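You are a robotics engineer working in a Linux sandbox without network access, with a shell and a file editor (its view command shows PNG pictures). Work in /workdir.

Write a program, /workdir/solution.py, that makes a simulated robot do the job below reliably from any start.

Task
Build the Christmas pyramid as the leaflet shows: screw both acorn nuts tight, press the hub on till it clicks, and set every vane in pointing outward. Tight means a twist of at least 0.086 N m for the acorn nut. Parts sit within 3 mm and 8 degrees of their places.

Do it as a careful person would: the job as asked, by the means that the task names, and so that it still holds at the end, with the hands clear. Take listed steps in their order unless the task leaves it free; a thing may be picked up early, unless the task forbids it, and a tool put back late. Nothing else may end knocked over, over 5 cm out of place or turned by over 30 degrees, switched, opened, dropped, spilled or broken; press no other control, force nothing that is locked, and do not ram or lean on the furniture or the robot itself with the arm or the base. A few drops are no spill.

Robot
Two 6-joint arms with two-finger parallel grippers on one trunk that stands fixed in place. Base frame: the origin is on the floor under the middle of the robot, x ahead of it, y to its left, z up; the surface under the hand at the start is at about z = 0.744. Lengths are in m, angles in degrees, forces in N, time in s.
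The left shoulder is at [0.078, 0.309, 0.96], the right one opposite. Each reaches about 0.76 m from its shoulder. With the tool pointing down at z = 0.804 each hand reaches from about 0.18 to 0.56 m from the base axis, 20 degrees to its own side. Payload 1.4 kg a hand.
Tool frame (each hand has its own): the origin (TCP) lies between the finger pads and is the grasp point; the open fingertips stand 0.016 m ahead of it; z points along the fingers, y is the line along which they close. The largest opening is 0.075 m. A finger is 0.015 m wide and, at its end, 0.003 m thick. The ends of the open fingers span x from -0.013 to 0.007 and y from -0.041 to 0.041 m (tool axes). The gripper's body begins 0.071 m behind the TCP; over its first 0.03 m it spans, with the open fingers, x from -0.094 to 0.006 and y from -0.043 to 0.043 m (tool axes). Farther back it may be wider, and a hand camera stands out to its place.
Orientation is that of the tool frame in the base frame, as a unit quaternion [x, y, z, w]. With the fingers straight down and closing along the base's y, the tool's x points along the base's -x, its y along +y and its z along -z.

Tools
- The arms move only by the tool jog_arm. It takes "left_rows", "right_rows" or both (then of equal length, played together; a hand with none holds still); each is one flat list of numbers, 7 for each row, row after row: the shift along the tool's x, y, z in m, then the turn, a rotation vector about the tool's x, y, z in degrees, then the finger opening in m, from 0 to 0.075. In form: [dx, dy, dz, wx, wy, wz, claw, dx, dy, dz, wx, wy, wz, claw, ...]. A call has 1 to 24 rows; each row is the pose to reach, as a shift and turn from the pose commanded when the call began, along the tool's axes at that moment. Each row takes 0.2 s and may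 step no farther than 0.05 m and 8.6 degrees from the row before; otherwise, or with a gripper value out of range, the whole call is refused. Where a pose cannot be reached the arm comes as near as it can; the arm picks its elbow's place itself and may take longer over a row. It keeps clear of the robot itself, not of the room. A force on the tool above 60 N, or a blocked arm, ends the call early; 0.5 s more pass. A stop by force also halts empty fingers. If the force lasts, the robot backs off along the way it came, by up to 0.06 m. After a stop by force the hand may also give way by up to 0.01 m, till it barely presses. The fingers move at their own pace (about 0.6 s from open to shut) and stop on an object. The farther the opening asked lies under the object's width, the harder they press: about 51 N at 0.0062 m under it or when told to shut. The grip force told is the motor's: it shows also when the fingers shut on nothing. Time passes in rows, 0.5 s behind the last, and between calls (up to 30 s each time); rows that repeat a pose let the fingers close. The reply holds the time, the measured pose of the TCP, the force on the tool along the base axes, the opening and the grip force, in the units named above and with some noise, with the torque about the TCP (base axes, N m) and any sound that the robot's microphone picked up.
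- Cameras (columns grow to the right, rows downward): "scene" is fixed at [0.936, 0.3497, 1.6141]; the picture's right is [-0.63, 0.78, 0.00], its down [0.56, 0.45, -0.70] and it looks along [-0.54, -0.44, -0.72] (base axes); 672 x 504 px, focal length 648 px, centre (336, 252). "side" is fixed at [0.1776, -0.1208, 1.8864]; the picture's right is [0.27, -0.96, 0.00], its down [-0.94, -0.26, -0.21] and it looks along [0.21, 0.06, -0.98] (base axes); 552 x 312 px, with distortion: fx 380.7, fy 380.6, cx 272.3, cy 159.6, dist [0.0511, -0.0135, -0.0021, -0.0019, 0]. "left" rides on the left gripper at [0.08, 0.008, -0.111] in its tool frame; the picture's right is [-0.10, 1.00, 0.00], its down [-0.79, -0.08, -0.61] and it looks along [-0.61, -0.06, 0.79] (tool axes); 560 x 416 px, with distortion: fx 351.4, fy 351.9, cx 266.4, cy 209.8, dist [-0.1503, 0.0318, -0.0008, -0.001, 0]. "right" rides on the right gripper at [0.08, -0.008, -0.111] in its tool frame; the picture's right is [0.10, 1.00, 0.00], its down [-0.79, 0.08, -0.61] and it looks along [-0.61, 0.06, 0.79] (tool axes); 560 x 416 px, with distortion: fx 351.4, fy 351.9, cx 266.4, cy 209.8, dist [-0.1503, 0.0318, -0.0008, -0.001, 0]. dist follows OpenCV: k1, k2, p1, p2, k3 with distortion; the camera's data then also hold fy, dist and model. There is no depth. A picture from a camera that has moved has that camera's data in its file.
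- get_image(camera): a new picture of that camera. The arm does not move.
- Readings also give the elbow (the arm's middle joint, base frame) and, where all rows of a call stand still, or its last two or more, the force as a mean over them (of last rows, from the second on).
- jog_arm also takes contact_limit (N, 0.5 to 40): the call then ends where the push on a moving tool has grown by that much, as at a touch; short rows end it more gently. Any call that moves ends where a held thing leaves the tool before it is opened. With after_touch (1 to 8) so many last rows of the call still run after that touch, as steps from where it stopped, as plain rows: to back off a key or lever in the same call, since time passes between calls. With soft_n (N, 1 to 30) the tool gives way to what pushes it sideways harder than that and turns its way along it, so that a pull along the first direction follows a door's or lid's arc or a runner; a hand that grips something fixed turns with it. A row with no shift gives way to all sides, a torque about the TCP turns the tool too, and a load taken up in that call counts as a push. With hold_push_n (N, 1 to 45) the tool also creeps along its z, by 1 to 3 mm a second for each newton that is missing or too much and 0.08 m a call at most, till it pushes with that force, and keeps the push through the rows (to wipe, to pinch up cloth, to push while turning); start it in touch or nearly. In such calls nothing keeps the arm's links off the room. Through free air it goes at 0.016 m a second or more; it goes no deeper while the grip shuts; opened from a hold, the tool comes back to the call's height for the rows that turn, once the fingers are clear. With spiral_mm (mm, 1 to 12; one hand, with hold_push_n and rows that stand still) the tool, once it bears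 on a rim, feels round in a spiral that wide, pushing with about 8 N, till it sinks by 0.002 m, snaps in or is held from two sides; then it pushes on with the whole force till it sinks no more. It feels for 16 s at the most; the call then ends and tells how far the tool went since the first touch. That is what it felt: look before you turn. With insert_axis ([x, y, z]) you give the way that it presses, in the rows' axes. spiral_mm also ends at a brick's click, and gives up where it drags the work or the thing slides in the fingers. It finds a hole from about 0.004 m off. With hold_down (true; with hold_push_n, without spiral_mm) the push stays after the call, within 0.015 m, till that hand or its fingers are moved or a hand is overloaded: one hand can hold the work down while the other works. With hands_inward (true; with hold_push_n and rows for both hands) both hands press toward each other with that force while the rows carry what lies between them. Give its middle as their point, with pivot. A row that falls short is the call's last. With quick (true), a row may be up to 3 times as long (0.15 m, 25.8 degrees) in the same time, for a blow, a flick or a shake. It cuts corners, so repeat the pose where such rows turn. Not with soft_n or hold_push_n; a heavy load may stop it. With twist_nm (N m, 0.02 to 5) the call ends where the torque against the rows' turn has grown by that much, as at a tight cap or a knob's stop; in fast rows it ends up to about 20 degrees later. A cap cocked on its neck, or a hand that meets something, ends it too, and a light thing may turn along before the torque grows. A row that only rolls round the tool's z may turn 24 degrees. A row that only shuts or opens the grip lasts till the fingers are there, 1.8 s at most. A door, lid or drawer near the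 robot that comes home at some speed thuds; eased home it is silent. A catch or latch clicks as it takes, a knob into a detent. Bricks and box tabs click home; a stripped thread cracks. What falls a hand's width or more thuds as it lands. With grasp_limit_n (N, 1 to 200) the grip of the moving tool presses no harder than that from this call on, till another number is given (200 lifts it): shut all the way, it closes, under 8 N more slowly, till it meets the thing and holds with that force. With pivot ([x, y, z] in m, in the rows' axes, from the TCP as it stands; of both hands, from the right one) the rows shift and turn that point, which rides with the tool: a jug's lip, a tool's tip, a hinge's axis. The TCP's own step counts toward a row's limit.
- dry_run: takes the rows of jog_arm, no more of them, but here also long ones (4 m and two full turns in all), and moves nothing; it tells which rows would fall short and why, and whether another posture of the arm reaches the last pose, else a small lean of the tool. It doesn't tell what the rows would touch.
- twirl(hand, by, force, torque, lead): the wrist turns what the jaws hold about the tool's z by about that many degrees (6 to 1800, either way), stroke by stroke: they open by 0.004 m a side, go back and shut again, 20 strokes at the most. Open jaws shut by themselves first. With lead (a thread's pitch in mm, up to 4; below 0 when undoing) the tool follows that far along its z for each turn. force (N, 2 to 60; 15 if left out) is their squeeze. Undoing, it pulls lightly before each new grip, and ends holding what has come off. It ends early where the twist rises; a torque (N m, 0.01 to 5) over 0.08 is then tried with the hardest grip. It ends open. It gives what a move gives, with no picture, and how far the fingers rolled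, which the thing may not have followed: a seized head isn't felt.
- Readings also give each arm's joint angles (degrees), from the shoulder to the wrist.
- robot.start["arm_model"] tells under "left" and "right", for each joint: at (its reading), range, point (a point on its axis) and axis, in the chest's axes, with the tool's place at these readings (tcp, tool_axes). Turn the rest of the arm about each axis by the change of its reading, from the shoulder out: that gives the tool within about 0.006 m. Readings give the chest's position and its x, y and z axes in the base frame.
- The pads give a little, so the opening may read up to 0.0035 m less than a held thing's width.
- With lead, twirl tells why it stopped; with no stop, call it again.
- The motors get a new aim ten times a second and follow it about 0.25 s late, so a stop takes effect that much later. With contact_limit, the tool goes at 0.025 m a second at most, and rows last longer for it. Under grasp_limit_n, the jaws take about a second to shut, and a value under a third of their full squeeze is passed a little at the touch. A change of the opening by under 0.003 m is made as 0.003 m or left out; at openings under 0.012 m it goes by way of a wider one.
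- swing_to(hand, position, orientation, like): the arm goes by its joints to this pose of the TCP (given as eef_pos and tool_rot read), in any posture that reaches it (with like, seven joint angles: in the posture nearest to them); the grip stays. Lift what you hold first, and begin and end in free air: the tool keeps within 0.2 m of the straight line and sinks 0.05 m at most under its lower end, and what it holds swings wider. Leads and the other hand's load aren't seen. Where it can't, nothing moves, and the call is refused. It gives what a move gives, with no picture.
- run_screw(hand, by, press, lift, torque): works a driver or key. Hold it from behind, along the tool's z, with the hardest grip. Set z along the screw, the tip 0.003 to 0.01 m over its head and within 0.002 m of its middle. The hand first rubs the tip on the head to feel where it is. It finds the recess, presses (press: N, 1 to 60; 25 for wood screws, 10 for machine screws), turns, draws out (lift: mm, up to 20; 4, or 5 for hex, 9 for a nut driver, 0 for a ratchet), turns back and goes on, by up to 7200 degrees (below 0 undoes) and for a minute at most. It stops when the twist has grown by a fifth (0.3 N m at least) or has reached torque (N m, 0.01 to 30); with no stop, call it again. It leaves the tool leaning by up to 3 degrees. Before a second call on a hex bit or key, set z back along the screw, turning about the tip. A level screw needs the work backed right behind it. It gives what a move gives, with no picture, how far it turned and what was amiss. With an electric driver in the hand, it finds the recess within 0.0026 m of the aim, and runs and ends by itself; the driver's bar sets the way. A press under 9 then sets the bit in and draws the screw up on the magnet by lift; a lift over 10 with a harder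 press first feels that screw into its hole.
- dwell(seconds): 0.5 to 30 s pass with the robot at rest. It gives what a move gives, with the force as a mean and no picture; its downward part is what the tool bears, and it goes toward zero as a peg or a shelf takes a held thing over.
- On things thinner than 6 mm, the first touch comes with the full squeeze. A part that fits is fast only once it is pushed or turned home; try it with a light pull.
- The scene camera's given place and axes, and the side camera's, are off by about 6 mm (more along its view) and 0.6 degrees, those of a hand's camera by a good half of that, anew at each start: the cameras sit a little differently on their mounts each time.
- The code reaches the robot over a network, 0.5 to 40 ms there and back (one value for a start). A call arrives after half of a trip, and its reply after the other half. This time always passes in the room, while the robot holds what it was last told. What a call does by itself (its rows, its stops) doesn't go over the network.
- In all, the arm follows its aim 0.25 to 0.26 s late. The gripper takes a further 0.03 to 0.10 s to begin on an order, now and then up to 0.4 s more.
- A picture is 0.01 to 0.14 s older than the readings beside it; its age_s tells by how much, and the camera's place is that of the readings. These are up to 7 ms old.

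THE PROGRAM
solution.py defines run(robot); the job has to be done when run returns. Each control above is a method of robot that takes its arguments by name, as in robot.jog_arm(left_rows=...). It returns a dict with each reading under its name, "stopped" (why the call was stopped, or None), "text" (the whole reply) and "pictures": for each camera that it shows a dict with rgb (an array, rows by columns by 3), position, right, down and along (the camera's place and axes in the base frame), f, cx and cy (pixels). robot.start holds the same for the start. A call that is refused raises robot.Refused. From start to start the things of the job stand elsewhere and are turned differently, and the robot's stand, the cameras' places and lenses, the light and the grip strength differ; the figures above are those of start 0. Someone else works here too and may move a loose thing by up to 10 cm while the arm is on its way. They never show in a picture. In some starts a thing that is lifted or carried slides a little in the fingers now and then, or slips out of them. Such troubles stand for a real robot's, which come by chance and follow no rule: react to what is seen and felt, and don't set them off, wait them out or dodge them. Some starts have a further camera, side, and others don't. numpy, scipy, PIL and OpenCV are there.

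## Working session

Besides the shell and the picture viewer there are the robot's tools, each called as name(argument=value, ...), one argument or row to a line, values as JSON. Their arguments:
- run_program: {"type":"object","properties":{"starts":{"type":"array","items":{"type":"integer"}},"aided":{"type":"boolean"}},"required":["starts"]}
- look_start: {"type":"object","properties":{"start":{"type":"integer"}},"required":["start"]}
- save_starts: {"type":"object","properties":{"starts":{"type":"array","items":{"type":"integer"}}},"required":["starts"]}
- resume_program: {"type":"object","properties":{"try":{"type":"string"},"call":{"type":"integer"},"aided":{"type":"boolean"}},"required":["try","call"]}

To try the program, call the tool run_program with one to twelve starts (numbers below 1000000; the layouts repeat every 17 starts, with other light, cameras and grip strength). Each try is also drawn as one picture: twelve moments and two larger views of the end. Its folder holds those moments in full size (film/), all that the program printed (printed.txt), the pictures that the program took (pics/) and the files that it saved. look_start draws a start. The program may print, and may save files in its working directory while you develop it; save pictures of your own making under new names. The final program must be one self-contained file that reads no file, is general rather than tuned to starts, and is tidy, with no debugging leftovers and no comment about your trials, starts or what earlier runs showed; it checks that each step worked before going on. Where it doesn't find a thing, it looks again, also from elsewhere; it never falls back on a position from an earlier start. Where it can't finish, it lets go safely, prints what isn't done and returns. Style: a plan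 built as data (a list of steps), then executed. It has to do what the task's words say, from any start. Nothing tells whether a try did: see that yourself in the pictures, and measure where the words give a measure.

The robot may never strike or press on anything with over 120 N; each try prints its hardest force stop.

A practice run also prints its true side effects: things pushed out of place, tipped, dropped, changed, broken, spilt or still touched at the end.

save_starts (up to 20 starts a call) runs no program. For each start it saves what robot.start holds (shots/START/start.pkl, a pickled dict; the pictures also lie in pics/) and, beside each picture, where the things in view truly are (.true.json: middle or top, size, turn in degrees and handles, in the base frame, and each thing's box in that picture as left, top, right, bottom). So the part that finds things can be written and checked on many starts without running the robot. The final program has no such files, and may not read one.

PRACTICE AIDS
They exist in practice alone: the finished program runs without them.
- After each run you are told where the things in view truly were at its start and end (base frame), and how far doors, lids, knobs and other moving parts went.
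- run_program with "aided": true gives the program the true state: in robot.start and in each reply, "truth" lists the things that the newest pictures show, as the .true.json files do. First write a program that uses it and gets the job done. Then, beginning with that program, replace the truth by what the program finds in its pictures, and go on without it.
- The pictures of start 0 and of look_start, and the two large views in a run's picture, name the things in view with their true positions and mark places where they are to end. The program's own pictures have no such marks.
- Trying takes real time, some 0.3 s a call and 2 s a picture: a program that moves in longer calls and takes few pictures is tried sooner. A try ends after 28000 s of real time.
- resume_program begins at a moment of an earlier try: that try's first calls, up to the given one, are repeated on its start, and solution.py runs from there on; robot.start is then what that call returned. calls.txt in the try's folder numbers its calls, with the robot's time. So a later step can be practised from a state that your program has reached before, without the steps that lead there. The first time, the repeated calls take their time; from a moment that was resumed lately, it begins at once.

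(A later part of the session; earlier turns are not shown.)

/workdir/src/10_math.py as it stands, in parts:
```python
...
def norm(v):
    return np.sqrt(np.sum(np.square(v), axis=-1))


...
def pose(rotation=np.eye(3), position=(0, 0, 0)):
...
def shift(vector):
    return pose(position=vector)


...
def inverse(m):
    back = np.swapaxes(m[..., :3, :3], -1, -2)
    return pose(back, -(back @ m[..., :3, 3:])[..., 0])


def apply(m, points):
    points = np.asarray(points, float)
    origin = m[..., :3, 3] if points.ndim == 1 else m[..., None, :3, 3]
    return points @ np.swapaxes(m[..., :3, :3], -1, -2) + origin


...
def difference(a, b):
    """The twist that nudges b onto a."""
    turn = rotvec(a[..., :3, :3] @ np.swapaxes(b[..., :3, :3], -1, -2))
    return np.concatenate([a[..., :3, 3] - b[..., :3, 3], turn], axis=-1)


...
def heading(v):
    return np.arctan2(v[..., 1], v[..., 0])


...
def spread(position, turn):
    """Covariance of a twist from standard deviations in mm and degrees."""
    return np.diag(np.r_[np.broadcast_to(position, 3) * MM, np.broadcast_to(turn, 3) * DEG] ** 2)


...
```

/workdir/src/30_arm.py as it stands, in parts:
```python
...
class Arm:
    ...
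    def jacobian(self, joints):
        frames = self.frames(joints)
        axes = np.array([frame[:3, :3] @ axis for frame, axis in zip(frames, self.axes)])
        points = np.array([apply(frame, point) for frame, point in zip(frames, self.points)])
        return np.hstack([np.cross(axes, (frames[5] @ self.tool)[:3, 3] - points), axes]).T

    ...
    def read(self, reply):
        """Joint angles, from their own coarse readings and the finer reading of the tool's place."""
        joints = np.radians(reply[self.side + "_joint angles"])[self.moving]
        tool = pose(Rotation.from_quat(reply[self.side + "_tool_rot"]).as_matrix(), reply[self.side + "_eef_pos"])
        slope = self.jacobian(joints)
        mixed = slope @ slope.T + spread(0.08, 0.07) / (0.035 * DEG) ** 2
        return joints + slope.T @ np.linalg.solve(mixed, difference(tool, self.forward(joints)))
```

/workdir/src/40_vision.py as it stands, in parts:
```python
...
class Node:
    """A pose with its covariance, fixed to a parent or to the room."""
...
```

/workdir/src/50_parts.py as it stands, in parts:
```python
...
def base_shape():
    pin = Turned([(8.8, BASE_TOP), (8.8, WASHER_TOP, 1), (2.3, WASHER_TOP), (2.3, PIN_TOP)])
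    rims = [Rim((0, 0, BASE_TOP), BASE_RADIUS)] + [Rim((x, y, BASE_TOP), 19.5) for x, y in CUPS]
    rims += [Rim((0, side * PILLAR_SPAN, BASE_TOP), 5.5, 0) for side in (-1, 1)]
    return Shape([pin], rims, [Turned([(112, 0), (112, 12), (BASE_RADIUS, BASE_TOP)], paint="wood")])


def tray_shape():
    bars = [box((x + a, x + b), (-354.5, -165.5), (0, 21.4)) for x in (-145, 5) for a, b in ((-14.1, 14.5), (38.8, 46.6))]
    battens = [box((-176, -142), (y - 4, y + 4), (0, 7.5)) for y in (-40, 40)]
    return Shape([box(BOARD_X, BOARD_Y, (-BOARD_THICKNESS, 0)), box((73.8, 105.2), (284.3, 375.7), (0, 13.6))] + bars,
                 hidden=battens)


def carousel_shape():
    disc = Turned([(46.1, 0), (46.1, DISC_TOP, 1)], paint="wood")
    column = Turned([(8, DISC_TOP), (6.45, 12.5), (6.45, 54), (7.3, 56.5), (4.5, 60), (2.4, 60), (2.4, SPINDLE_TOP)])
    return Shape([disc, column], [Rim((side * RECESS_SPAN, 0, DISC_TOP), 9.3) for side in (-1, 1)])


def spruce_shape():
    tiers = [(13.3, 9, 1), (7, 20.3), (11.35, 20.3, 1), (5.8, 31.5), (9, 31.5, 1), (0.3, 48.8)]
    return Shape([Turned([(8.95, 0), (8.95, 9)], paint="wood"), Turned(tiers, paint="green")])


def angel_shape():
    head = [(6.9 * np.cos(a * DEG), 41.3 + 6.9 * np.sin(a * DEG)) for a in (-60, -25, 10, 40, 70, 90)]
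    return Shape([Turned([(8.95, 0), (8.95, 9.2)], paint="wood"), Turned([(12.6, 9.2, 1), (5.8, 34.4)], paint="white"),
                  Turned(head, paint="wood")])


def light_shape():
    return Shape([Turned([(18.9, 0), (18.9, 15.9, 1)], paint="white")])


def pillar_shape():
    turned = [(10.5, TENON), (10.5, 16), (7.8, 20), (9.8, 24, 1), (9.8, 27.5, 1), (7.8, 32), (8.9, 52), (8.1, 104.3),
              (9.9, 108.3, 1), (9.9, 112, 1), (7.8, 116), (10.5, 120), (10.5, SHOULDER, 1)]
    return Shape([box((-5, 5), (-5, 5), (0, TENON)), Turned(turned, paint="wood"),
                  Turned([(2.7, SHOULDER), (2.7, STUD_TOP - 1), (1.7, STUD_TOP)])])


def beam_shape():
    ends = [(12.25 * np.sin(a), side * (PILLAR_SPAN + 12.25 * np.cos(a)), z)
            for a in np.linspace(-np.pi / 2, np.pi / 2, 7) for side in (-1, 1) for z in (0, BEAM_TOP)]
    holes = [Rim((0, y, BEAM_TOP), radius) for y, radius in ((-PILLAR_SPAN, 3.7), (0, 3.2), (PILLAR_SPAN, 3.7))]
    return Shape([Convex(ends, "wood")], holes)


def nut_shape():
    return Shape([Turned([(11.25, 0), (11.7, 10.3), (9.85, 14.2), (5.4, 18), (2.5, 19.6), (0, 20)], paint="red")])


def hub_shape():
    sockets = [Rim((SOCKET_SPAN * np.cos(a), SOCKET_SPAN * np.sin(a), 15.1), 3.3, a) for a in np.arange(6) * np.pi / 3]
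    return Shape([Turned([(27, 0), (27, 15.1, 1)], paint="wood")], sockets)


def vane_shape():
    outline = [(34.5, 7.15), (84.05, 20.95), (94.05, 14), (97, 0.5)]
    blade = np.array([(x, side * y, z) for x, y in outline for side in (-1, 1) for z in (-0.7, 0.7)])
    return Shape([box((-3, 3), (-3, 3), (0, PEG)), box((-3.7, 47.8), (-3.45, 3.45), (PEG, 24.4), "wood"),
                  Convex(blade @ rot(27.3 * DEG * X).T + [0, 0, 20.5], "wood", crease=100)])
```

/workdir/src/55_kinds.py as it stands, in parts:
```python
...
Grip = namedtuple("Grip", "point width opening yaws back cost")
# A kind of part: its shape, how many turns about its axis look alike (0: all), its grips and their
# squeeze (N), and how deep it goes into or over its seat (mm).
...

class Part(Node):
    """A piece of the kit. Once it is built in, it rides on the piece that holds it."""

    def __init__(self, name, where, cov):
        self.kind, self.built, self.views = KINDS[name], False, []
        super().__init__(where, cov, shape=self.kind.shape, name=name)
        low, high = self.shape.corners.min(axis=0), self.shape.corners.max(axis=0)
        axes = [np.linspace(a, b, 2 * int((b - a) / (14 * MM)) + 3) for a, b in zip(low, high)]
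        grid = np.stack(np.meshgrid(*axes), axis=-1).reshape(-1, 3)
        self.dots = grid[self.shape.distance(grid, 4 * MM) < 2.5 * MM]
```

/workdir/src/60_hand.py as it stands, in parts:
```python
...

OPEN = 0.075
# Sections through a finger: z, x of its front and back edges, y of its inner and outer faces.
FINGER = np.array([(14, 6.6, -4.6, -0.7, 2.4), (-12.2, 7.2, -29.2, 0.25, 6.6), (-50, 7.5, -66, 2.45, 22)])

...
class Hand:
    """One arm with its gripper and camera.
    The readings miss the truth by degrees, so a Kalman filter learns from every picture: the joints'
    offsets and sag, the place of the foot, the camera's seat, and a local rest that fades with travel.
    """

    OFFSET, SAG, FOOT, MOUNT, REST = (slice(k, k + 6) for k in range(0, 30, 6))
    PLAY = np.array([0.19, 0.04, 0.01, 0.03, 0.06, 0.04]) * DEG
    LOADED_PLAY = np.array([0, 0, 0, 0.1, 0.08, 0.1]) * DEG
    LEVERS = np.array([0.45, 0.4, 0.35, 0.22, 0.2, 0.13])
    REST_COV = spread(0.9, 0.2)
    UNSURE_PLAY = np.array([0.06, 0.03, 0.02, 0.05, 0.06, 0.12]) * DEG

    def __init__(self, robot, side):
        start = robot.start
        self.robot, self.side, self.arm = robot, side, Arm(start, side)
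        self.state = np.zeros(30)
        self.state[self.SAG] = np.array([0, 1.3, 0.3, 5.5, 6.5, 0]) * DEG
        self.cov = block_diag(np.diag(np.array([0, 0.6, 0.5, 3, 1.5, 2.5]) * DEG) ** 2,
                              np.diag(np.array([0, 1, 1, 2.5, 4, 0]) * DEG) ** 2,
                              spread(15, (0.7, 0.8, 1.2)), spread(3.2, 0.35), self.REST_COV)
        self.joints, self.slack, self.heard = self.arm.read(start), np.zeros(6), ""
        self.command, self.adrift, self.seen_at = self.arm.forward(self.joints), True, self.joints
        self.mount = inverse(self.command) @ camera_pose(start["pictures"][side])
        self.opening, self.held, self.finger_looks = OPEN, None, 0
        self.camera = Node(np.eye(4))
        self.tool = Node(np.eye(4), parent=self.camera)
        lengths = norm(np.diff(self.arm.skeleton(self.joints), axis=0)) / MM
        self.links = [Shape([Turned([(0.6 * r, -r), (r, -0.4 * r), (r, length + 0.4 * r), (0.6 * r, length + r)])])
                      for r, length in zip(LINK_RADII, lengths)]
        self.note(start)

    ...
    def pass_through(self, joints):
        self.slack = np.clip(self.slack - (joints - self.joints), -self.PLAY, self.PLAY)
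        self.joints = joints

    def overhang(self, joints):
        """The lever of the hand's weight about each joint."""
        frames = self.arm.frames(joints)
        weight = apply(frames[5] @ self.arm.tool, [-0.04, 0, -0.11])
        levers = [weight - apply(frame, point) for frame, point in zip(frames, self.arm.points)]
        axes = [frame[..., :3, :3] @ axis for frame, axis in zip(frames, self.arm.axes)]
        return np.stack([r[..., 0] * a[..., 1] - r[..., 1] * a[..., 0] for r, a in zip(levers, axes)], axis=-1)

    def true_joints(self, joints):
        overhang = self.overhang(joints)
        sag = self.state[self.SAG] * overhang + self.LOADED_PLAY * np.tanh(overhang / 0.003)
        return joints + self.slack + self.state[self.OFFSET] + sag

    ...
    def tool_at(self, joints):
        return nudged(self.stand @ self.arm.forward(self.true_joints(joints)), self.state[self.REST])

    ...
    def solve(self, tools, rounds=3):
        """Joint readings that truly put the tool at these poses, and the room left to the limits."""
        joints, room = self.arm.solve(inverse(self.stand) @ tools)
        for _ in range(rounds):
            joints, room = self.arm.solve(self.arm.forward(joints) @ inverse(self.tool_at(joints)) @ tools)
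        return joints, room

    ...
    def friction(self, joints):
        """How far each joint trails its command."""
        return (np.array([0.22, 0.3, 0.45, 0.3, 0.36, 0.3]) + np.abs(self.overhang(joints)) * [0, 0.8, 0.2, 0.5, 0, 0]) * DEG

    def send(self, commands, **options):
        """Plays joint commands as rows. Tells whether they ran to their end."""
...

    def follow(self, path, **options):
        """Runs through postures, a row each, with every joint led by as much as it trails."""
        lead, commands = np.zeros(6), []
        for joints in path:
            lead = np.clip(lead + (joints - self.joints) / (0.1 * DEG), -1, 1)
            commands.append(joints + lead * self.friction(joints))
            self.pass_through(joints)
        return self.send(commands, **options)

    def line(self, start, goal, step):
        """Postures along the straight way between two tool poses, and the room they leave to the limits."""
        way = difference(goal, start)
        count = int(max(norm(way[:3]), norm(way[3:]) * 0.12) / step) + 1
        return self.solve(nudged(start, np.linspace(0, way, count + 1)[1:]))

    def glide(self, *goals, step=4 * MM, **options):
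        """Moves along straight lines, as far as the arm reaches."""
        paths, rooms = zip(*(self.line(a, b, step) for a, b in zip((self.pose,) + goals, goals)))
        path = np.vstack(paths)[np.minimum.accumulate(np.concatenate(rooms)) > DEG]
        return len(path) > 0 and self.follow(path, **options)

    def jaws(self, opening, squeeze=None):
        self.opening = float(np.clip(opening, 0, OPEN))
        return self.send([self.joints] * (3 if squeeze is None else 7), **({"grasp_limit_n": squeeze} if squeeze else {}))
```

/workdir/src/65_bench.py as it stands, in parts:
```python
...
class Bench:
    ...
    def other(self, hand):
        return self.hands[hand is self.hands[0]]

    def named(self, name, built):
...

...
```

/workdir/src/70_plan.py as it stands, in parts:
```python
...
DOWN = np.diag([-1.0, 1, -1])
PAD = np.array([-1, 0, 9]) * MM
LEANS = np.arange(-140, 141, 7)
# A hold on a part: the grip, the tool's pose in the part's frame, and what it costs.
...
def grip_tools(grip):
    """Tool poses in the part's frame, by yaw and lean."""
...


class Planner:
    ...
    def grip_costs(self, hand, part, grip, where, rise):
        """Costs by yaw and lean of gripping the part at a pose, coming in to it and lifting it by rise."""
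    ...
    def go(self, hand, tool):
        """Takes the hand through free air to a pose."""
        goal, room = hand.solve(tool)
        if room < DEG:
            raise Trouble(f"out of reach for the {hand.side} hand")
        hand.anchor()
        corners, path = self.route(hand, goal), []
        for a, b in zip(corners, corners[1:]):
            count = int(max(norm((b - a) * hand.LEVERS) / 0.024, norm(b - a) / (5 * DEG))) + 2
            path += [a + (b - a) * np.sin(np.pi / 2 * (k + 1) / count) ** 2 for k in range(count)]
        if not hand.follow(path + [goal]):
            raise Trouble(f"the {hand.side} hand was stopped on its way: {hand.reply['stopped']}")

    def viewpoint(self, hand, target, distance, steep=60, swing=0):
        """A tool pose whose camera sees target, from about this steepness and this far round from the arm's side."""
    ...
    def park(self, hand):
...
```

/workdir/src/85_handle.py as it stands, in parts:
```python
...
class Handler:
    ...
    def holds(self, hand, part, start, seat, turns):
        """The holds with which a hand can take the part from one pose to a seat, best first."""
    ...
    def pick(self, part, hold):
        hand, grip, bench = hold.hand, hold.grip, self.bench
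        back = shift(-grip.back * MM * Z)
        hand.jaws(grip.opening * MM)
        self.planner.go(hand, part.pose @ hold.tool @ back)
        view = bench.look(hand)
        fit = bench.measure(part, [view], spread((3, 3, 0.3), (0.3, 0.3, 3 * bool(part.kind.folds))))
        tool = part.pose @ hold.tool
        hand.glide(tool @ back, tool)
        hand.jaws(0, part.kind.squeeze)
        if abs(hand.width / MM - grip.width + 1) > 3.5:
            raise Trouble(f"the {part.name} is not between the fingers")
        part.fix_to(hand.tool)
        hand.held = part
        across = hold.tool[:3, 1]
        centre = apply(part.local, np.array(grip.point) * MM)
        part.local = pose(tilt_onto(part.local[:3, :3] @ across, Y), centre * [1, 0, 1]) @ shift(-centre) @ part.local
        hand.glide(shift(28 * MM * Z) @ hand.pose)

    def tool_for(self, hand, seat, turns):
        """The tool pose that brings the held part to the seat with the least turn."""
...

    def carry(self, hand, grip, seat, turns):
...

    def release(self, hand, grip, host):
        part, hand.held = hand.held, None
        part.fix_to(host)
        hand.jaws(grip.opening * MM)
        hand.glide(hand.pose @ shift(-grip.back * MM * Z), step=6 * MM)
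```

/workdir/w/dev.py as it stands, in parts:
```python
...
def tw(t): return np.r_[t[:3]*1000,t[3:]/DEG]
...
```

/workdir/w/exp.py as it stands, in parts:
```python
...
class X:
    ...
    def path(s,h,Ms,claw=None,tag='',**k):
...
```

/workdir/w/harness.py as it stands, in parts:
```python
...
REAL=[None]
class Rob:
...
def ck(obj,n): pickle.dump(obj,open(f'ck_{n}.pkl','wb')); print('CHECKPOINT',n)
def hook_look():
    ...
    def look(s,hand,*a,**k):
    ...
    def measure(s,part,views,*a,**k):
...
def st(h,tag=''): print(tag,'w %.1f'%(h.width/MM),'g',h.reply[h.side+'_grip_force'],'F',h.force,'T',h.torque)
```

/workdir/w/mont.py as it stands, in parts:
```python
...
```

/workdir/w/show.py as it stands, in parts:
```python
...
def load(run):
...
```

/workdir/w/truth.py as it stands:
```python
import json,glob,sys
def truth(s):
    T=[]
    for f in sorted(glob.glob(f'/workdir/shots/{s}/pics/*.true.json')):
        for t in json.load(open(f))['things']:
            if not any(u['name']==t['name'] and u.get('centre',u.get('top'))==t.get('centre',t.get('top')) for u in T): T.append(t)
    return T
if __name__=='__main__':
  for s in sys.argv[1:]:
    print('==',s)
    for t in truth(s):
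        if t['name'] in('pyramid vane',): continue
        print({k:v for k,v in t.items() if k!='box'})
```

View /workdir/w/a.png

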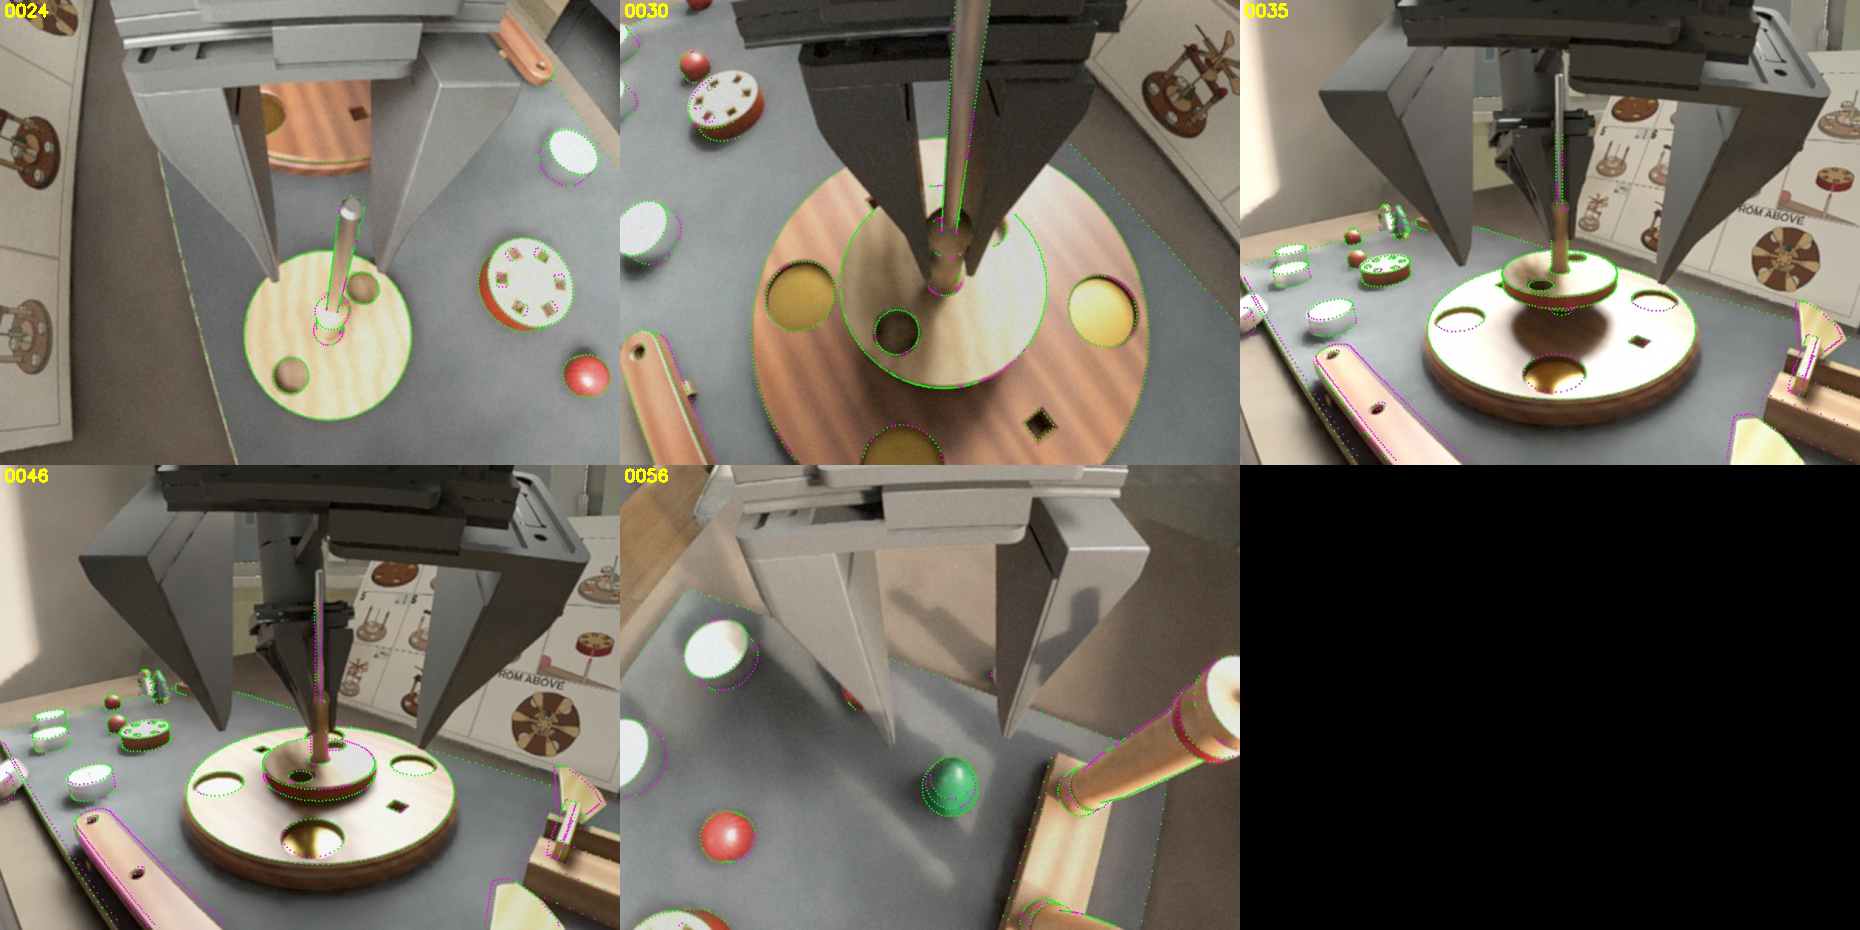

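```bash
cd /workdir && cat >> w/harness.py <<'E'
def restore(robot,f):
    REAL[0]=robot; o=pickle.load(open('/workdir/runs/'+f,'rb')); b=o[0] if isinstance(o,tuple) else o.bench
    for p in b.parts: q=Part(p.name,p.local,p.cov); p.kind,p.shape,p.dots=q.kind,q.shape,q.dots; [setattr(p,k,v) for k,v in q.__dict__.items() if not hasattr(p,k)]
    b.base.shape=base_shape(); b.tray.shape=tray_shape()
    return o
E
cat > solution.py <<'E'
import sys; sys.path.insert(0,'/workdir/w')
from harness import *
def run(robot):
    sys.stdout=open('log.txt','w',buffering=1); hook_look()
    b,P,H=restore(robot,'015_start22/ck_52.pkl'); L,R=b.hands; h=L
    try:
        for name,zs in(('spruce',(21,17,13,10,26)),('angel',(14,10,41))):
          part=b.named(name,False)[0]
          for z in zs:
            g=Grip((0,0,z),24,40,ANY_YAW,56,0); c=P.grip_costs(h,part,g,part.pose,.02); T=grip_tools(g)[np.unravel_index(c.argmin(),c.shape)]
            h.jaws(.04); P.go(h,part.pose@T@shift(-.056*Z)); b.measure(part,[b.look(h)],spread((3,3,.3),.1)); T=part.pose@T
            h.glide(T); print(name,z,LEANS[c.argmin()%len(LEANS)],tw(difference(h.pose,T))); h.jaws(0,15); W=[h.width]
            if z==21: print(h.reply['text'])
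            h.send([h.joints]*5); W.append(h.width)
            for k in(2,4,8,12): h.glide(shift(k*MM*Z)@T); W.append(h.width)
            print(np.array(W)/MM); p0=part.local; b.measure(part,[b.look(h)],spread((2,2,8),4)); part.local=p0
            if W[-1]>W[0]-.002: h.glide(T)
            h.jaws(.04); h.glide(T@shift(-.056*Z))
        h.jaws(0,30); D=[]
        for lean,p in((0,(-.06,.16,.002)),(30,(.05,.2,.002))):
            p=apply(b.kit.pose,p); T=pose(rot(Z*heading(p-h.arm.foot))@rot(-lean*DEG*Y)@rot(lean/2*DEG*X)@DOWN,p)@shift(-.016*Z); P.go(h,shift(.02*Z)@T); h.glide(T)
            for d in[(0,0,-3),(0,0,-6),(0,0,-10),(0,0,-15),(0,0,-20),(0,5,-20),(0,-5,-20),(5,0,-20),(-5,0,-20),(0,0,0)]:
                q=h.solve(shift(np.array(d)*MM)@T)[0]; h.send([q]*6); tau=h.arm.jacobian(h.joints).T@np.r_[h.force,h.torque]; D.append((q-h.joints,tau)); print(d,tw(difference(h.pose,T)),h.force,(q-h.joints)/DEG,tau)
        D=np.array(D); print('K',-(D[:,0]*D[:,1]).sum(0)/(D[:,0]**2).sum(0))
    except Exception: traceback.print_exc(file=sys.stdout)
E
sed -n 50,54p runs/015_start22/calls.txt
```

```text
50 91.7 s get_image
51 97.4 s jog_arm
52 98.9 s jog_arm
53 100.2 s jog_arm
54 105.7 s jog_arm
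```

resume_program(
  try="015_start22",
  call=52,
)

```text
start 22: the program ran to its end; ended at 332 s after 142 calls; force stops 0; side effects: pyramid board is still touched; picture: runs/016_start22/film.png
truly, at the start (base frame, m): carousel with spindle middle [0.452, 0.184, 0.825], turned -60.0 degrees; turned angel middle [0.424, 0.4, 0.759], turned 21.0 degrees; turned spruce middle [0.412, 0.326, 0.771], turned 71.0 degrees; turned pillar middle [0.472, 0.284, 0.82], turned -90.0 degrees; turned pillar middle [0.471, 0.344, 0.82], turned -90.0 degrees; cross beam middle [0.224, -0.016, 0.76], turned -90.0 degrees; pyramid vane middle [0.435, -0.196, 0.772], turned 0.0 degrees; pyramid vane middle [0.435, -0.276, 0.772], turned 0.0 degrees; pyramid vane middle [0.435, -0.356, 0.772], turned 0.0 degrees; pyramid vane middle [0.285, -0.196, 0.772], turned 0.0 degrees; pyramid vane middle [0.285, -0.276, 0.772], turned 0.0 degrees; pyramid vane middle [0.285, -0.356, 0.772], turned 0.0 degrees; wax tea light middle [0.247, 0.134, 0.755], turned -90.0 degrees; wax tea light middle [0.19, 0.215, 0.75], turned 166.0 degrees; wax tea light middle [0.247, 0.274, 0.755], turned -90.0 degrees; wax tea light middle [0.264, 0.347, 0.755], turned -18.0 degrees
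truly, at the end (base frame, m): carousel with spindle middle [0.382, -0.015, 0.846], turned 105.0 degrees; turned angel middle [0.418, 0.401, 0.759], turned 21.0 degrees; turned spruce middle [0.41, 0.32, 0.771], turned 71.0 degrees; turned pillar middle [0.472, 0.284, 0.82], turned -90.0 degrees; turned pillar middle [0.472, 0.344, 0.82], turned -90.0 degrees; cross beam middle [0.224, -0.016, 0.76], turned -90.0 degrees; pyramid vane middle [0.435, -0.196, 0.772], turned 0.0 degrees; pyramid vane middle [0.435, -0.276, 0.772], turned 0.0 degrees; pyramid vane middle [0.435, -0.356, 0.772], turned 0.0 degrees; pyramid vane middle [0.285, -0.196, 0.772], turned 0.0 degrees; pyramid vane middle [0.285, -0.276, 0.772], turned 0.0 degrees; pyramid vane middle [0.285, -0.356, 0.772], turned 0.0 degrees; wax tea light middle [0.247, 0.134, 0.755], turned -90.0 degrees; wax tea light middle [0.189, 0.215, 0.75], turned 166.0 degrees; wax tea light middle [0.247, 0.274, 0.755], turned -90.0 degrees; wax tea light middle [0.265, 0.347, 0.755], turned -18.0 degrees
```

```bash
cd /workdir && cat $(ls -d runs/* | tail -1)/log.txt | grep -v "  look"
```

```text
  measure spruce q 0.60 118 [ 1.03  0.06  0.07 -0.    0.01 -0.  ] sd [0.12 0.13 0.29 0.1  0.1  0.1 ]
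spruce 21 -14 [-2.67  1.32 -1.26 -0.16  0.26  0.31]
t: 112.1
left_eef_pos: [0.4099, 0.3239, 0.7753]
left_tool_rot: [0.835, -0.534, 0.107, 0.083]
left_ft_force: [-1.3, 0.8, 0.4]
left_mean force: [-0.05, 0.03, -0.08]
left_wrist_torque: [-0.01, 0.0, -0.02]
left_gripper_width: 0.023
left_grip_force: 13.9
left_joint angles: [-18.2, 32.5, 0.0, 118.5, 28.7, 74.5, 96.6]
left_elbow: [0.2141, 0.3501, 1.183]
right_eef_pos: [0.2695, -0.4052, 0.9987]
right_tool_rot: [0.006, 1.0, -0.008, 0.02]
right_ft_force: [-1.7, 0.9, -0.9]
right_mean force: [-1.17, 0.36, -0.39]
right_wrist_torque: [-0.02, -0.02, -0.02]
right_gripper_width: 0.0749
right_grip_force: 0.0
right_joint angles: [-22.7, -1.6, 0.0, 101.5, 77.6, 89.9, -21.9]
right_elbow: [0.072, -0.305, 1.2242]
left joints allow a turn about the tool's z of: [220.0, -20.0]
chest position: [0.0001, -0.0, 0.96]
chest axes: [[1.0, 0.0, 0.0], [0.0, 1.0, 0.0], [0.0, 0.0, 1.0]]
[23. 23. 23. 23. 23. 23.]
  measure spruce q 0.77 95 [ 0.4  -1.93 11.66  0.06  0.46 -0.  ] sd [0.31 0.29 0.83 0.69 0.68 4.  ]
  measure spruce q 0.48 136 [ 1.18 -2.3   0.13  0.    0.   -0.  ] sd [0.13 0.12 0.29 0.1  0.1  0.1 ]
spruce 17 -21 [-1.63  2.   -0.71 -0.03  0.35  0.42]
[23.8 23.8 23.8 23.8 23.8 23.8]
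  measure spruce q 0.70 101 [ 1.29 -1.8  13.75 -0.16 -0.09 -0.  ] sd [0.28 0.25 0.79 0.61 0.62 4.  ]
  measure spruce q 0.50 139 [-1.38 -3.17  0.13  0.   -0.   -0.  ] sd [0.12 0.11 0.29 0.1  0.1  0.1 ]
spruce 13 -28 [-1.38 -2.12 -0.66  0.04  0.41 -0.31]
[24.6 24.6 24.6 24.6 24.6 24.6]
  measure spruce q 0.63 153 [-0.82  2.01 14.49 -8.9   8.65  0.03] sd [0.23 0.16 0.6  0.73 0.79 3.91]
  measure spruce q 0.57 142 [-0.42  1.95  0.15 -0.01  0.    0.  ] sd [0.11 0.11 0.29 0.1  0.1  0.1 ]
spruce 10 -21 [-1.51  1.54 -0.5  -0.01  0.61  0.12]
[23.8 23.8 23.8 23.8 23.8 23.8]
  measure spruce q 0.63 112 [-0.41 -2.82 11.61 -0.16 -0.11  0.  ] sd [0.25 0.23 0.71 0.58 0.56 4.  ]
  measure spruce q 0.59 120 [-0.11 -2.77  0.05  0.    0.01 -0.  ] sd [0.13 0.13 0.29 0.1  0.1  0.1 ]
spruce 26 -14 [-1.26 -0.97 -0.93 -0.13  0.45 -0.16]
[21.1 21.1 21.1 21.1 21.1 21.1]
  measure spruce q 0.72 77 [-1.8   0.38 11.29  0.02 -0.27  0.  ] sd [0.36 0.34 1.04 0.74 0.79 4.  ]
  measure angel q 0.82 97 [ 1.02 -0.02  0.03 -0.02 -0.   -0.  ] sd [0.12 0.19 0.29 0.1  0.1  0.1 ]
angel 14 0 [-1.39  0.13 -0.46  0.14  0.21  0.09]
[23.8 23.8 23.8 23.8 23.8 23.8]
  measure angel q 0.74 111 [-1.28  1.46 11.72  1.77  6.76 -0.01] sd [0.2  0.37 0.69 0.7  0.44 3.97]
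  measure angel q 0.83 104 [-3.21  0.79  0.04 -0.01 -0.01  0.  ] sd [0.11 0.19 0.29 0.1  0.1  0.1 ]
angel 10 0 [-0.81 -0.9   0.37  0.01  0.28 -0.04]
[23.8 23.8 23.8 23.8 23.8 23.8]
  measure angel q 0.74 117 [-2.63  0.68 10.45  1.27  4.51 -0.01] sd [0.19 0.34 0.63 0.6  0.4  3.99]
  measure angel q 0.76 82 [-4.47 -0.67  0.05 -0.    0.01 -0.  ] sd [0.15 0.19 0.29 0.1  0.1  0.1 ]
angel 41 0 [-0.74 -1.09  0.07 -0.08  0.11 -0.12]
[21.1 21.1 21.1 21.1 21.1 21.1]
  measure angel q 0.68 99 [ 2.01  0.52  9.37 -0.56 -0.16  0.  ] sd [0.34 0.42 1.21 0.68 0.44 4.  ]
(0, 0, -3) [-2.49  1.79 -1.16  0.39  0.6  -0.04] [0.2 0.3 1.5] [ 0.04  0.21  0.05 -0.94 -0.04 -0.  ] [-0.09 -0.42 -0.2   0.08  0.06 -0.03]
(0, 0, -6) [-2.5   1.78 -1.16  0.39  0.6  -0.04] [-0.9  1.   1.4] [ 0.02  0.64  0.14 -1.51 -0.04  0.07] [-0.12 -0.13  0.36  0.39  0.08 -0.01]
(0, 0, -10) [-2.53  1.8  -1.22  0.4   0.61 -0.04] [-0.7  1.5  4.4] [ 0.03  1.26  0.27 -2.26 -0.04  0.07] [-0.25 -1.01 -0.05  0.51  0.14 -0.07]
(0, 0, -15) [-2.6   1.82 -1.39  0.42  0.63 -0.05] [-1.3  0.9  9. ] [ 0.03  2.01  0.41 -3.18 -0.06  0.07] [-0.04 -2.23 -0.52  0.84 -0.04  0.01]
(0, 0, -20) [-2.57  1.82 -1.63  0.42  0.63 -0.05] [-1.7  1.4 11.9] [ 0.04  2.76  0.52 -4.05 -0.05  0.08] [-0.05 -2.97 -0.68  1.1   0.05 -0.05]
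(0, 5, -20) [-2.54  1.89 -1.64  0.42  0.63 -0.14] [-0.7  0.2 11.9] [-0.37  2.42  1.24 -4.41 -0.02 -0.46] [ 0.04 -3.26 -1.29  0.74 -0.09  0.03]
(0, -5, -20) [-2.48  1.29 -1.63  0.74  1.    0.08] [-1.4  2.5 11.8] [ 0.32  2.68  0.49 -4.49 -0.18  0.47] [-0.41 -2.92 -0.57  1.15  0.22 -0.07]
(5, 0, -20) [-2.26  1.18 -1.7   0.94  1.34  0.08] [-1.8  0.9 13.2] [-0.17  2.61  0.48 -4.75 -0.11 -0.46] [ 0.02 -3.31 -0.83  1.24 -0.07  0.04]
(-5, 0, -20) [-3.    1.67 -1.93  0.47  0.52  0.05] [-0.3  0.4 15.4] [ 0.1   2.26  1.58 -4.41 -0.18  0.3 ] [-0.08 -4.28 -1.84  0.87  0.    0.03]
(0, 0, 0) [-3.31  1.85 -1.05  0.57  0.67  0.05] [-0.1  0.9 -0.8] [-0.09 -0.24 -0.1  -0.58 -0.16 -0.12] [-0.21  0.35  0.35  0.11  0.12 -0.04]
(0, 0, -3) [-1.43  0.45  1.44  0.33  0.16 -0.1 ] [-2.2  0.1  2.5] [-0.17  0.9   0.01 -1.13 -0.21  0.09] [ 0.19 -0.48  0.32  0.31  0.01  0.02]
(0, 0, -6) [-1.21  0.57  1.55  0.36  0.1  -0.07] [-3.4  1.1  6.2] [-0.14  1.41  0.03 -1.67 -0.28  0.09] [-0.03 -1.5   0.15  0.42  0.28 -0.07]
(0, 0, -10) [-0.51  1.21  1.39  0.61 -0.1  -0.01] [-6.2  0.6 10.4] [-0.25  2.05  0.15 -2.32 -0.58  0.2 ] [ 0.49 -2.5   0.25  0.71  0.22 -0.08]
(0, 0, -15) [-0.57  0.9   1.03  1.26 -0.36 -0.01] [-6.5 -0.2 13.5] [-0.49  2.83  0.24 -3.21 -1.37  0.12] [ 0.83 -3.6  -0.44  0.52  0.26 -0.11]
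(0, 0, -20) [ 0.39  0.76  0.85  1.47 -0.68 -0.06] [-8.7 -0.2 16.5] [-0.59  3.63  0.27 -3.82 -1.68  0.38] [ 1.05 -4.3  -0.27  0.74  0.32 -0.1 ]
(0, 5, -20) [ 2.48 -0.39  0.71  1.33 -1.11 -0.55] [-7.5 -0.9 15.6] [-1.17  3.21  0.89 -3.6  -1.73  0.1 ] [ 1.2  -4.26 -0.65  0.48  0.2  -0.1 ]
(0, -5, -20) [ 3.45 -0.68  0.58  2.04 -1.4  -0.25] [-7.6  1.2 14.4] [-0.38  3.41  0.03 -2.65 -2.26  1.2 ] [ 0.45 -3.67 -0.    0.76  0.49 -0.17]
(5, 0, -20) [ 5.31 -2.03  0.71  1.92 -1.44 -0.51] [-7.3 -0.2 14.6] [-1.06  3.51 -0.11 -2.73 -2.32  0.55] [ 0.91 -3.91 -0.4   0.58  0.33 -0.12]
(-5, 0, -20) [ 4.61 -1.87  0.14  1.41 -2.4  -0.52] [-6.6 -1.1 14.7] [-0.57  2.76  0.88 -1.54 -2.06  1.04] [ 1.17 -4.14 -0.86  0.27  0.22 -0.09]
(0, 0, 0) [ 4.85 -2.33  1.63  0.66 -1.51 -0.66] [-0.4 -0.3  1.1] [-0.37 -0.2   0.06  1.46 -1.01  0.75] [ 0.19 -0.38 -0.17 -0.05  0.01 -0.03]
K [64.76 70.02 60.69 12.59  9.12  6.95]
```

```bash
cd /workdir && cat runs/010_start22/solution.py | head -40; cat runs/009_start22/solution.py | head -40; cat w/t11.py w/t12.py; cat w/exp.py | head -30
```

```text
import sys; sys.path.insert(0,'/workdir/w')
from exp import *
def run(robot):
    sys.stdout=open('log.txt','w')
    x=X(robot); rng=np.random.default_rng(2)
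    h='right'; k=x.kin[h]
    M0=T(ori(20,10,20),[0.40,-0.18,0.93]); x.go(h,M0); q0=k.ik(M0,k.at)[0]
    sg=np.array([1,1,-1,1,1,1])
    def do(vals,tag,sg=sg): x.path(h,[k.fk(q0+np.radians(v)*sg) for v in vals],tag=tag)
    for i in range(12): do([-3,-3,-2,-1,0],'same')
    for i in range(12): do([-3,-3,-2,-1,0,0,0,0],'samehold')
    for t in np.arange(0,1.5,.05): do(t+np.array([-3,-3,-2,-1,0]),'sweep')
    for i in range(12): do([a*(-1)**j for j,a in enumerate(np.linspace(1.4,0,20))],'dither')
    for j in(0,3,4,2):
        do([a*(-1)**j for j,a in enumerate(np.linspace(1.4,0,10))],'dither')
        for v in np.arange(.05,2,.05): do([v],'single',np.eye(6)[j])
    x.save(); sys.stdout.flush()
import sys; sys.path.insert(0,'/workdir/w')
from exp import *
def run(robot):
    sys.stdout=open('log.txt','w')
    x=X(robot); rng=np.random.default_rng(2)
    h='right'; k=x.kin[h]
    M0=T(ori(20,10,20),[0.40,-0.18,0.93]); x.go(h,M0); q0=k.ik(M0,k.at)[0]
    sg=np.array([1,1,-1,1,1,1])
    def do(vals,tag): x.path(h,[k.fk(q0+np.radians(v)*sg) for v in vals],tag=tag)
    do([-1,-2,-2],'a')
    for v in np.arange(-2,2.01,0.1): do([v],'ramp')
    for v in np.arange(2,-2.01,-0.1): do([v],'ramp')
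    for step in(0.3,0.6,1.0):
        for v in list(np.arange(-3,3.01,step))+list(np.arange(3,-3.01,-step)): do([v],'step')
    for n in(1,3,8):
        for i in range(8):
            t=rng.uniform(-.5,.5); do([t-3]*2+list(t-3+3*np.arange(1,n+1)/n),'rep%d'%n)
    for i in range(12):
        t=rng.uniform(-.5,.5); do([t+a*(-1)**j for j,a in enumerate(np.linspace(1.6,0,10))],'dither')
    r=robot.swing_to(hand=h,position=[0.40,-0.18,0.93],orientation=[float(v) for v in Rot.from_matrix(M0[:3,:3]).as_quat()]); print(r['text'])
    x.cmd[h]=M0
    x.go('left',T(ori(-30,0,0),[0.34,0.10,1.0]),claw=0.03)
    x.go('right',T(ori(60,50),[0.26,-0.03,1.03]))
    for r,w in((0,.0),(20,.075),(90,.03),(110,0.0),(-90,0.03),(-90,0.075),(-45,0.075)):
        x.go('left',T(ori(-30,0,r),[0.34,0.10,1.0]),claw=w,hold=2); x.pic('right','grip'); x.pic('left','own')
    x.go('right',T(ori(60,65),[0.20,-0.10,1.16]))
    for r,w in((-45,.075),(0,.075),(45,.075),(90,.075),(90,0)):
        x.go('left',T(ori(-30,0,r),[0.36,0.16,0.96]),claw=w,hold=2); x.pic('right','body'); x.pic('scene','body')
    x.save(); sys.stdout.flush()
from dev import *
s=22
L=load('10.%d'%s)['log'][1:]; st=pickle.load(open(f'shots/{s}/start.pkl','rb')); A=Arm(st,'right')
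qc=np.array([A.solve(C)[0] for h,C,r in L]);q=np.array([A.read(r) for h,C,r in L])
e=(qc-q)/DEG; d=np.array([tw(difference(C,tool_pose(r,h))) for h,C,r in L])
ims=[]
for k in range(6): ims+=[plot([e[:66,k]],450,200,f'j{k}'),plot([d[:66,k]],450,200,f'cart{k}'),plot([(qc-qc[0])[66:,k]/DEG,(q-qc[0])[66:,k]/DEG],900,200,f'j{k}')]
cv2.imwrite('w/a.png',np.vstack([np.hstack(ims[3*k:3*k+3]) for k in range(6)]))
from dev import *
s=22
L=load('10.%d'%s)['log']; st=pickle.load(open(f'shots/{s}/start.pkl','rb')); A=Arm(st,'right')
q=np.array([A.read(r) for h,C,r in L[1:]])
for nd,na in((9,9),(4,4),(4,2),(4,1),(3,3),(5,5)):
    C=L[0][1]; Cs=[]
    for a,b in zip(L,L[1:]):
        D=inverse(a[1])@b[1]; C=C@pose(rot(np.round(rotvec(D[:3,:3])/DEG,na)*DEG),np.round(D[:3,3],nd)); Cs.append(C)
    qc=A.solve(np.array(Cs))[0]; e=(qc-q)/DEG
    print(nd,na,'dither',e[54:66].mean(0),'later',e[[106,146,186]].mean(0),'end',e[-15:].mean(0))
for k,j in((66,0),(106,3),(146,4),(186,2)): print(j,(q[k:k+40,j]-q[k,j])/DEG)
print(tw(difference(L[-2][1],L[-1][1])),(inverse(L[-2][1])@L[-1][1])[:3,3]*1000)
import numpy as np, pickle, time
from kin import *
np.set_printoptions(suppress=True,precision=2,linewidth=200)
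class X:
    def __init__(s,robot):
        s.robot=robot; s.r=robot.start
        st=robot.start if 'arm_model' in robot.start else pickle.load(open('/workdir/shots/0/start.pkl','rb'))
        s.kin={h:Kin(st,h) for h in('left','right')}
        if 'left_eef_pos' not in s.r: s.r=robot.dwell(seconds=0.5)
        s.cmd={h:pose(s.r,h) for h in s.kin}; s.claw={h:min(0.075,s.r[h+'_gripper_width']) if s.r[h+'_grip_force']<2 else 0 for h in s.kin}; s.log=[]; s.pics=[]
    def rep(s,h,tag=''):
        r=s.r;M=pose(r,h);C=s.cmd[h]
        ex={k:v for k,v in r.items() if not(k.startswith(('left_','right_','chest')) or k in('t','text','stopped','truth','pictures') or 'joints allow' in k)}
        print(tag,h,'t',r['t'],'p',M[:3,3]*1000,'err',(M[:3,3]-C[:3,3])*1000,np.degrees(logr(M[:3,:3]@C[:3,:3].T)),r['stopped'] or '','F',r[h+'_ft_force'],'w',r[h+'_gripper_width'],r[h+'_grip_force'],ex or '')
        s.log.append((h,C.copy(),{k:v for k,v in r.items() if k not in('pictures','text')}))
    def path(s,h,Ms,claw=None,tag='',**k):
        if claw is not None: s.claw[h]=claw
        for a in range(0,len(Ms),24):
            rows=[];C=inv(s.cmd[h])
            for M in Ms[a:a+24]:
                D=C@M; rows+=list(D[:3,3])+list(np.degrees(logr(D[:3,:3])))+[s.claw[h]]
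            s.r=s.robot.jog_arm(**{h+'_rows':[float(x) for x in rows]},**k); s.cmd[h]=M.copy()
        s.rep(h,tag); return s.r
    def go(s,h,M,claw=None,step=0.03,hold=0,**k):
        q,e=s.kin[h].ik(M,joints(s.r,h))
        if e>1e-3: print('UNREACHABLE',h,M[:3,3],e,np.degrees(q)); return None
        C=s.cmd[h]; d=M[:3,3]-C[:3,3]; w=logr(M[:3,:3]@C[:3,:3].T)
        n=int(max(1,np.ceil(np.linalg.norm(d)/step),np.ceil(np.degrees(np.linalg.norm(w))/8)))
        return s.path(h,[T(rotv(w*i/n)@C[:3,:3],C[:3,3]+d*i/n) for i in range(1,n+1)]+[M]*hold,claw,**k)
    def pic(s,c,tag=''):
```

```bash
cd /workdir && python3 - <<'E'
s=open('src/60_hand.py').read()
a=s.index("    def follow("); b=s.index("    def line(")
s=s[:a]+'''    def strain(self, joints, force, torque=(0, 0, 0)):
        """How far the joints' commands must lead for the pads to exert a force and a torque."""
        torque = torque + np.cross(self.tool_at(joints)[:3, :3] @ PAD, force)
        return self.arm.jacobian(self.true_joints(joints)).T @ np.r_[force, torque] / self.STIFFNESS

    def resting(self, joints):
        """The command that just holds a posture."""
        return joints + self.bias + (0 if self.held is None else self.strain(joints, self.held.kind.weight * Z))

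    def follow(self, path, free=False, **options):
        """Runs through postures, a row each, with every joint led by as much as it trails."""
        lead, commands = np.zeros(6), []
        for joints in path:
            lead = np.clip(lead + (joints - self.joints) / (0.1 * DEG), -1, 1)
            commands.append(self.resting(joints) + lead * self.friction(joints))
            self.pass_through(joints)
        done = self.send(commands, **options)
        self.lead = lead
        if done and free:
            miss = path[-1] - self.joints
            self.adrift |= np.abs(miss).max() > 2.5 * DEG
            self.bias = np.clip(self.bias + 0.25 * np.clip(miss, -0.5 * DEG, 0.5 * DEG), -DEG, DEG)
        return done

    def press(self, force, torque=(0, 0, 0), rows=3):
        """Leans on what the hand touches."""
        strain = self.strain(self.joints, force, torque)
        return self.send([self.resting(self.joints) + strain * min((k + 1) / rows, 1) for k in range(rows + 2)])

'''+s[b:]
s=s.replace("self.joints, self.slack, self.heard = self.arm.read(start), np.zeros(6), \"\"","self.joints, self.slack, self.bias, self.heard = self.arm.read(start), np.zeros(6), np.zeros(6), \"\"")
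s=s.replace("    REST_COV =","    STIFFNESS = np.array([80, 80, 80, 10, 10, 10])\n    REST_COV =")
s=s.replace("self.send([self.joints] *","self.send([self.resting(self.joints)] *")
s=s.replace("OPEN = 0.075\n","OPEN = 0.075\nPAD = np.array([-1, 0, 9]) * MM\n")
open('src/60_hand.py','w').write(s)
s=open('src/70_plan.py').read()
s=s.replace("PAD = np.array([-1, 0, 9]) * MM\n","").replace("hand.follow(path + [goal])","hand.follow(path + [goal], free=True)")
open('src/70_plan.py','w').write(s)
s=open('src/55_kinds.py').read()
a=s.index("# A kind of"); b=s.index("class Part")
s=s[:a]+'''# A kind of part: its shape, how many turns about its axis look alike (0: all), its weight and the
# squeeze that holds it (N), how deep it goes into or over its seat (mm), and its grips.
Kind = namedtuple("Kind", "shape folds weight squeeze depth grips")

ANY_YAW, HALF_TURNS = tuple(range(0, 360, 15)), (0, 180)
KINDS = {
    "carousel": Kind(carousel_shape(), 2, 0.5, 30, PIN_TOP - WASHER_TOP,
                     [Grip((0, 0, 44), 13, 36, ANY_YAW, 50, 0), Grip((0, 0, 135), 4.8, 30, ANY_YAW, 45, 1)]),
    "spruce": Kind(spruce_shape(), 0, 0.06, 25, RECESS_DEPTH, [Grip((0, 0, 21), 23.5, 42, ANY_YAW, 48, 0)]),
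    "angel": Kind(angel_shape(), 0, 0.06, 25, RECESS_DEPTH, [Grip((0, 0, 17), 24.5, 42, ANY_YAW, 52, 0)]),
    "tea light": Kind(light_shape(), 0, 0.14, 12, CUP_DEPTH,
                      [Grip((0, 0, z), 37.8, 56, ANY_YAW, 30, z / 4) for z in (13.5, 15.5)]),
    "pillar": Kind(pillar_shape(), 4, 0.25, 30, TENON, [Grip((0, 0, 112), 20.5, 42, ANY_YAW, 50, 0)]),
    "beam": Kind(beam_shape(), 2, 0.25, 30, STUD_TOP - SHOULDER,
                 [Grip((0, y, 6), 24.5, 44, (90, 270), 60, abs(y) / 20) for y in (0, -18, 18)]),
    "nut": Kind(nut_shape(), 0, 0.05, 20, 3, [Grip((0, 0, 10), 23.4, 42, ANY_YAW, 32, 0)]),
    "hub": Kind(hub_shape(), 6, 0.2, 40, HUB_BORE, [Grip((0, 0, 10), 54, 72, ANY_YAW, 30, 0)]),
    "vane": Kind(vane_shape(), 1, 0.04, 25, PEG, [Grip((18, 0, 20), 6.9, 22, HALF_TURNS, 35, 0)]),
}


'''+s[b:]
open('src/55_kinds.py','w').write(s)
s=open('src/85_handle.py').read()
s=s.replace("        hand.glide(tool @ back, tool)\n","        hand.glide(tool @ back, tool @ shift(-6 * MM * Z), free=True)\n        hand.glide(tool, step=2 * MM)\n")
s=s.replace("    def release(",'''    def poise(self, hand, tool, point):
        """Comes down to a pose, again and again, till this point of the tool is well in line."""
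        for attempt in range(7):
            hand.glide(shift(4 * MM * Z) @ tool, tool, step=2 * MM, free=True)
            miss = apply(hand.pose, point) - apply(tool, point)
            if norm(miss[:2]) < (0.5 + 0.1 * attempt) * MM:
                break

    def release(''')
open('src/85_handle.py','w').write(s)
E
cat >> w/harness.py <<'E'
def hook_follow():
    F=Hand.follow
    def follow(s,path,free=False,**k):
        q0,b0=s.joints,s.bias; r=F(s,path,free,**k)
        if free and r:
            with open('moves.pkl','ab') as f: pickle.dump(dict(side=s.side,q0=q0,aim=path[-1],q=s.joints,bias=b0,lead=s.lead,n=len(path),over=s.overhang(s.joints),held=s.held and s.held.name,load=s.resting(s.joints)-s.joints-s.bias,J=s.arm.jacobian(s.joints),last=path[-1]-path[max(len(path)-3,0)]),f)
        return r
    Hand.follow=follow
E
cat > solution.py <<'E'
import sys; sys.path.insert(0,'/workdir/w')
from harness import *
def run(robot):
    sys.stdout=open('log.txt','w',buffering=1); hook_look(); hook_follow()
    b,P,H=restore(robot,'015_start22/ck_52.pkl'); L,R=b.hands
    for h in b.hands: h.bias=np.zeros(6)
    try:
        def place(name,host,at,turns,h=L,k=0):
            o=b.other(h); part=b.named(name,False)[k]; S=Node(shift(np.array(at)*MM),parent=host)
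            hold=H.holds(h,part,part.pose,S.pose,turns)[0]; print('==',name,hold.grip.point,hold.lean,hold.cost)
            H.pick(part,hold); st(h,'picked'); H.carry(h,hold.grip,S.pose,turns)
            v=b.look(h,[b.base]); b.measure(part,[v],spread((1.5,.5,1),(1.5,4,1)))
            if host.name=='carousel': b.measure(host,[v],spread(.3,(.3,.3,5)))
            T=H.tool_for(h,S.pose,turns); err=lambda:tw(difference(part.pose,T@part.local))
            d=part.kind.depth; n=b.robot.n
            H.poise(h,shift((d+3.5)*MM*Z)@T,part.local[:3,3]); print('poised',b.robot.n-n,err())
            P.go(o,P.viewpoint(o,S.position+.02*Z,.2,25)); p0=part.local; b.measure(part,[b.look(o,[b.base])],spread(1.5,1)); print('observer',err()); part.local=p0
            for z in (d-3,-2): h.glide(shift(z*MM*Z)@T,step=1.5*MM); st(h,f'z {z} {err()}')
            h.press(-5*Z); st(h,f'pressed {err()}')
            b.measure(part,[b.look(o,[b.base])],spread(1.5,1)); print('observer',err())
            H.release(h,hold.grip,host); part.built=True; vs=[b.look(o,[b.base]),b.look(h,[b.base])]; b.measure(part,vs,spread(2,2)); print('final',apply(inverse(S.pose),part.position)/MM,part.axis/DEG); P.park(o); ck((b,P,H),b.robot.n); return part
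        c=b.named('carousel',True)[0]
        place('spruce',c,(RECESS_SPAN,0,DISC_TOP-RECESS_DEPTH),0)
        place('angel',c,(-RECESS_SPAN,0,DISC_TOP-RECESS_DEPTH),0)
        place('tea light',b.base,(*CUPS[3],BASE_TOP-CUP_DEPTH),0)
        place('tea light',b.base,(*CUPS[0],BASE_TOP-CUP_DEPTH),0,k=1)
        place('pillar',b.base,(0,-PILLAR_SPAN,BASE_TOP-TENON),4)
        place('pillar',b.base,(0,PILLAR_SPAN,BASE_TOP-TENON),4)
    except Exception: traceback.print_exc(file=sys.stdout)
E
```

```text
(no output)
```

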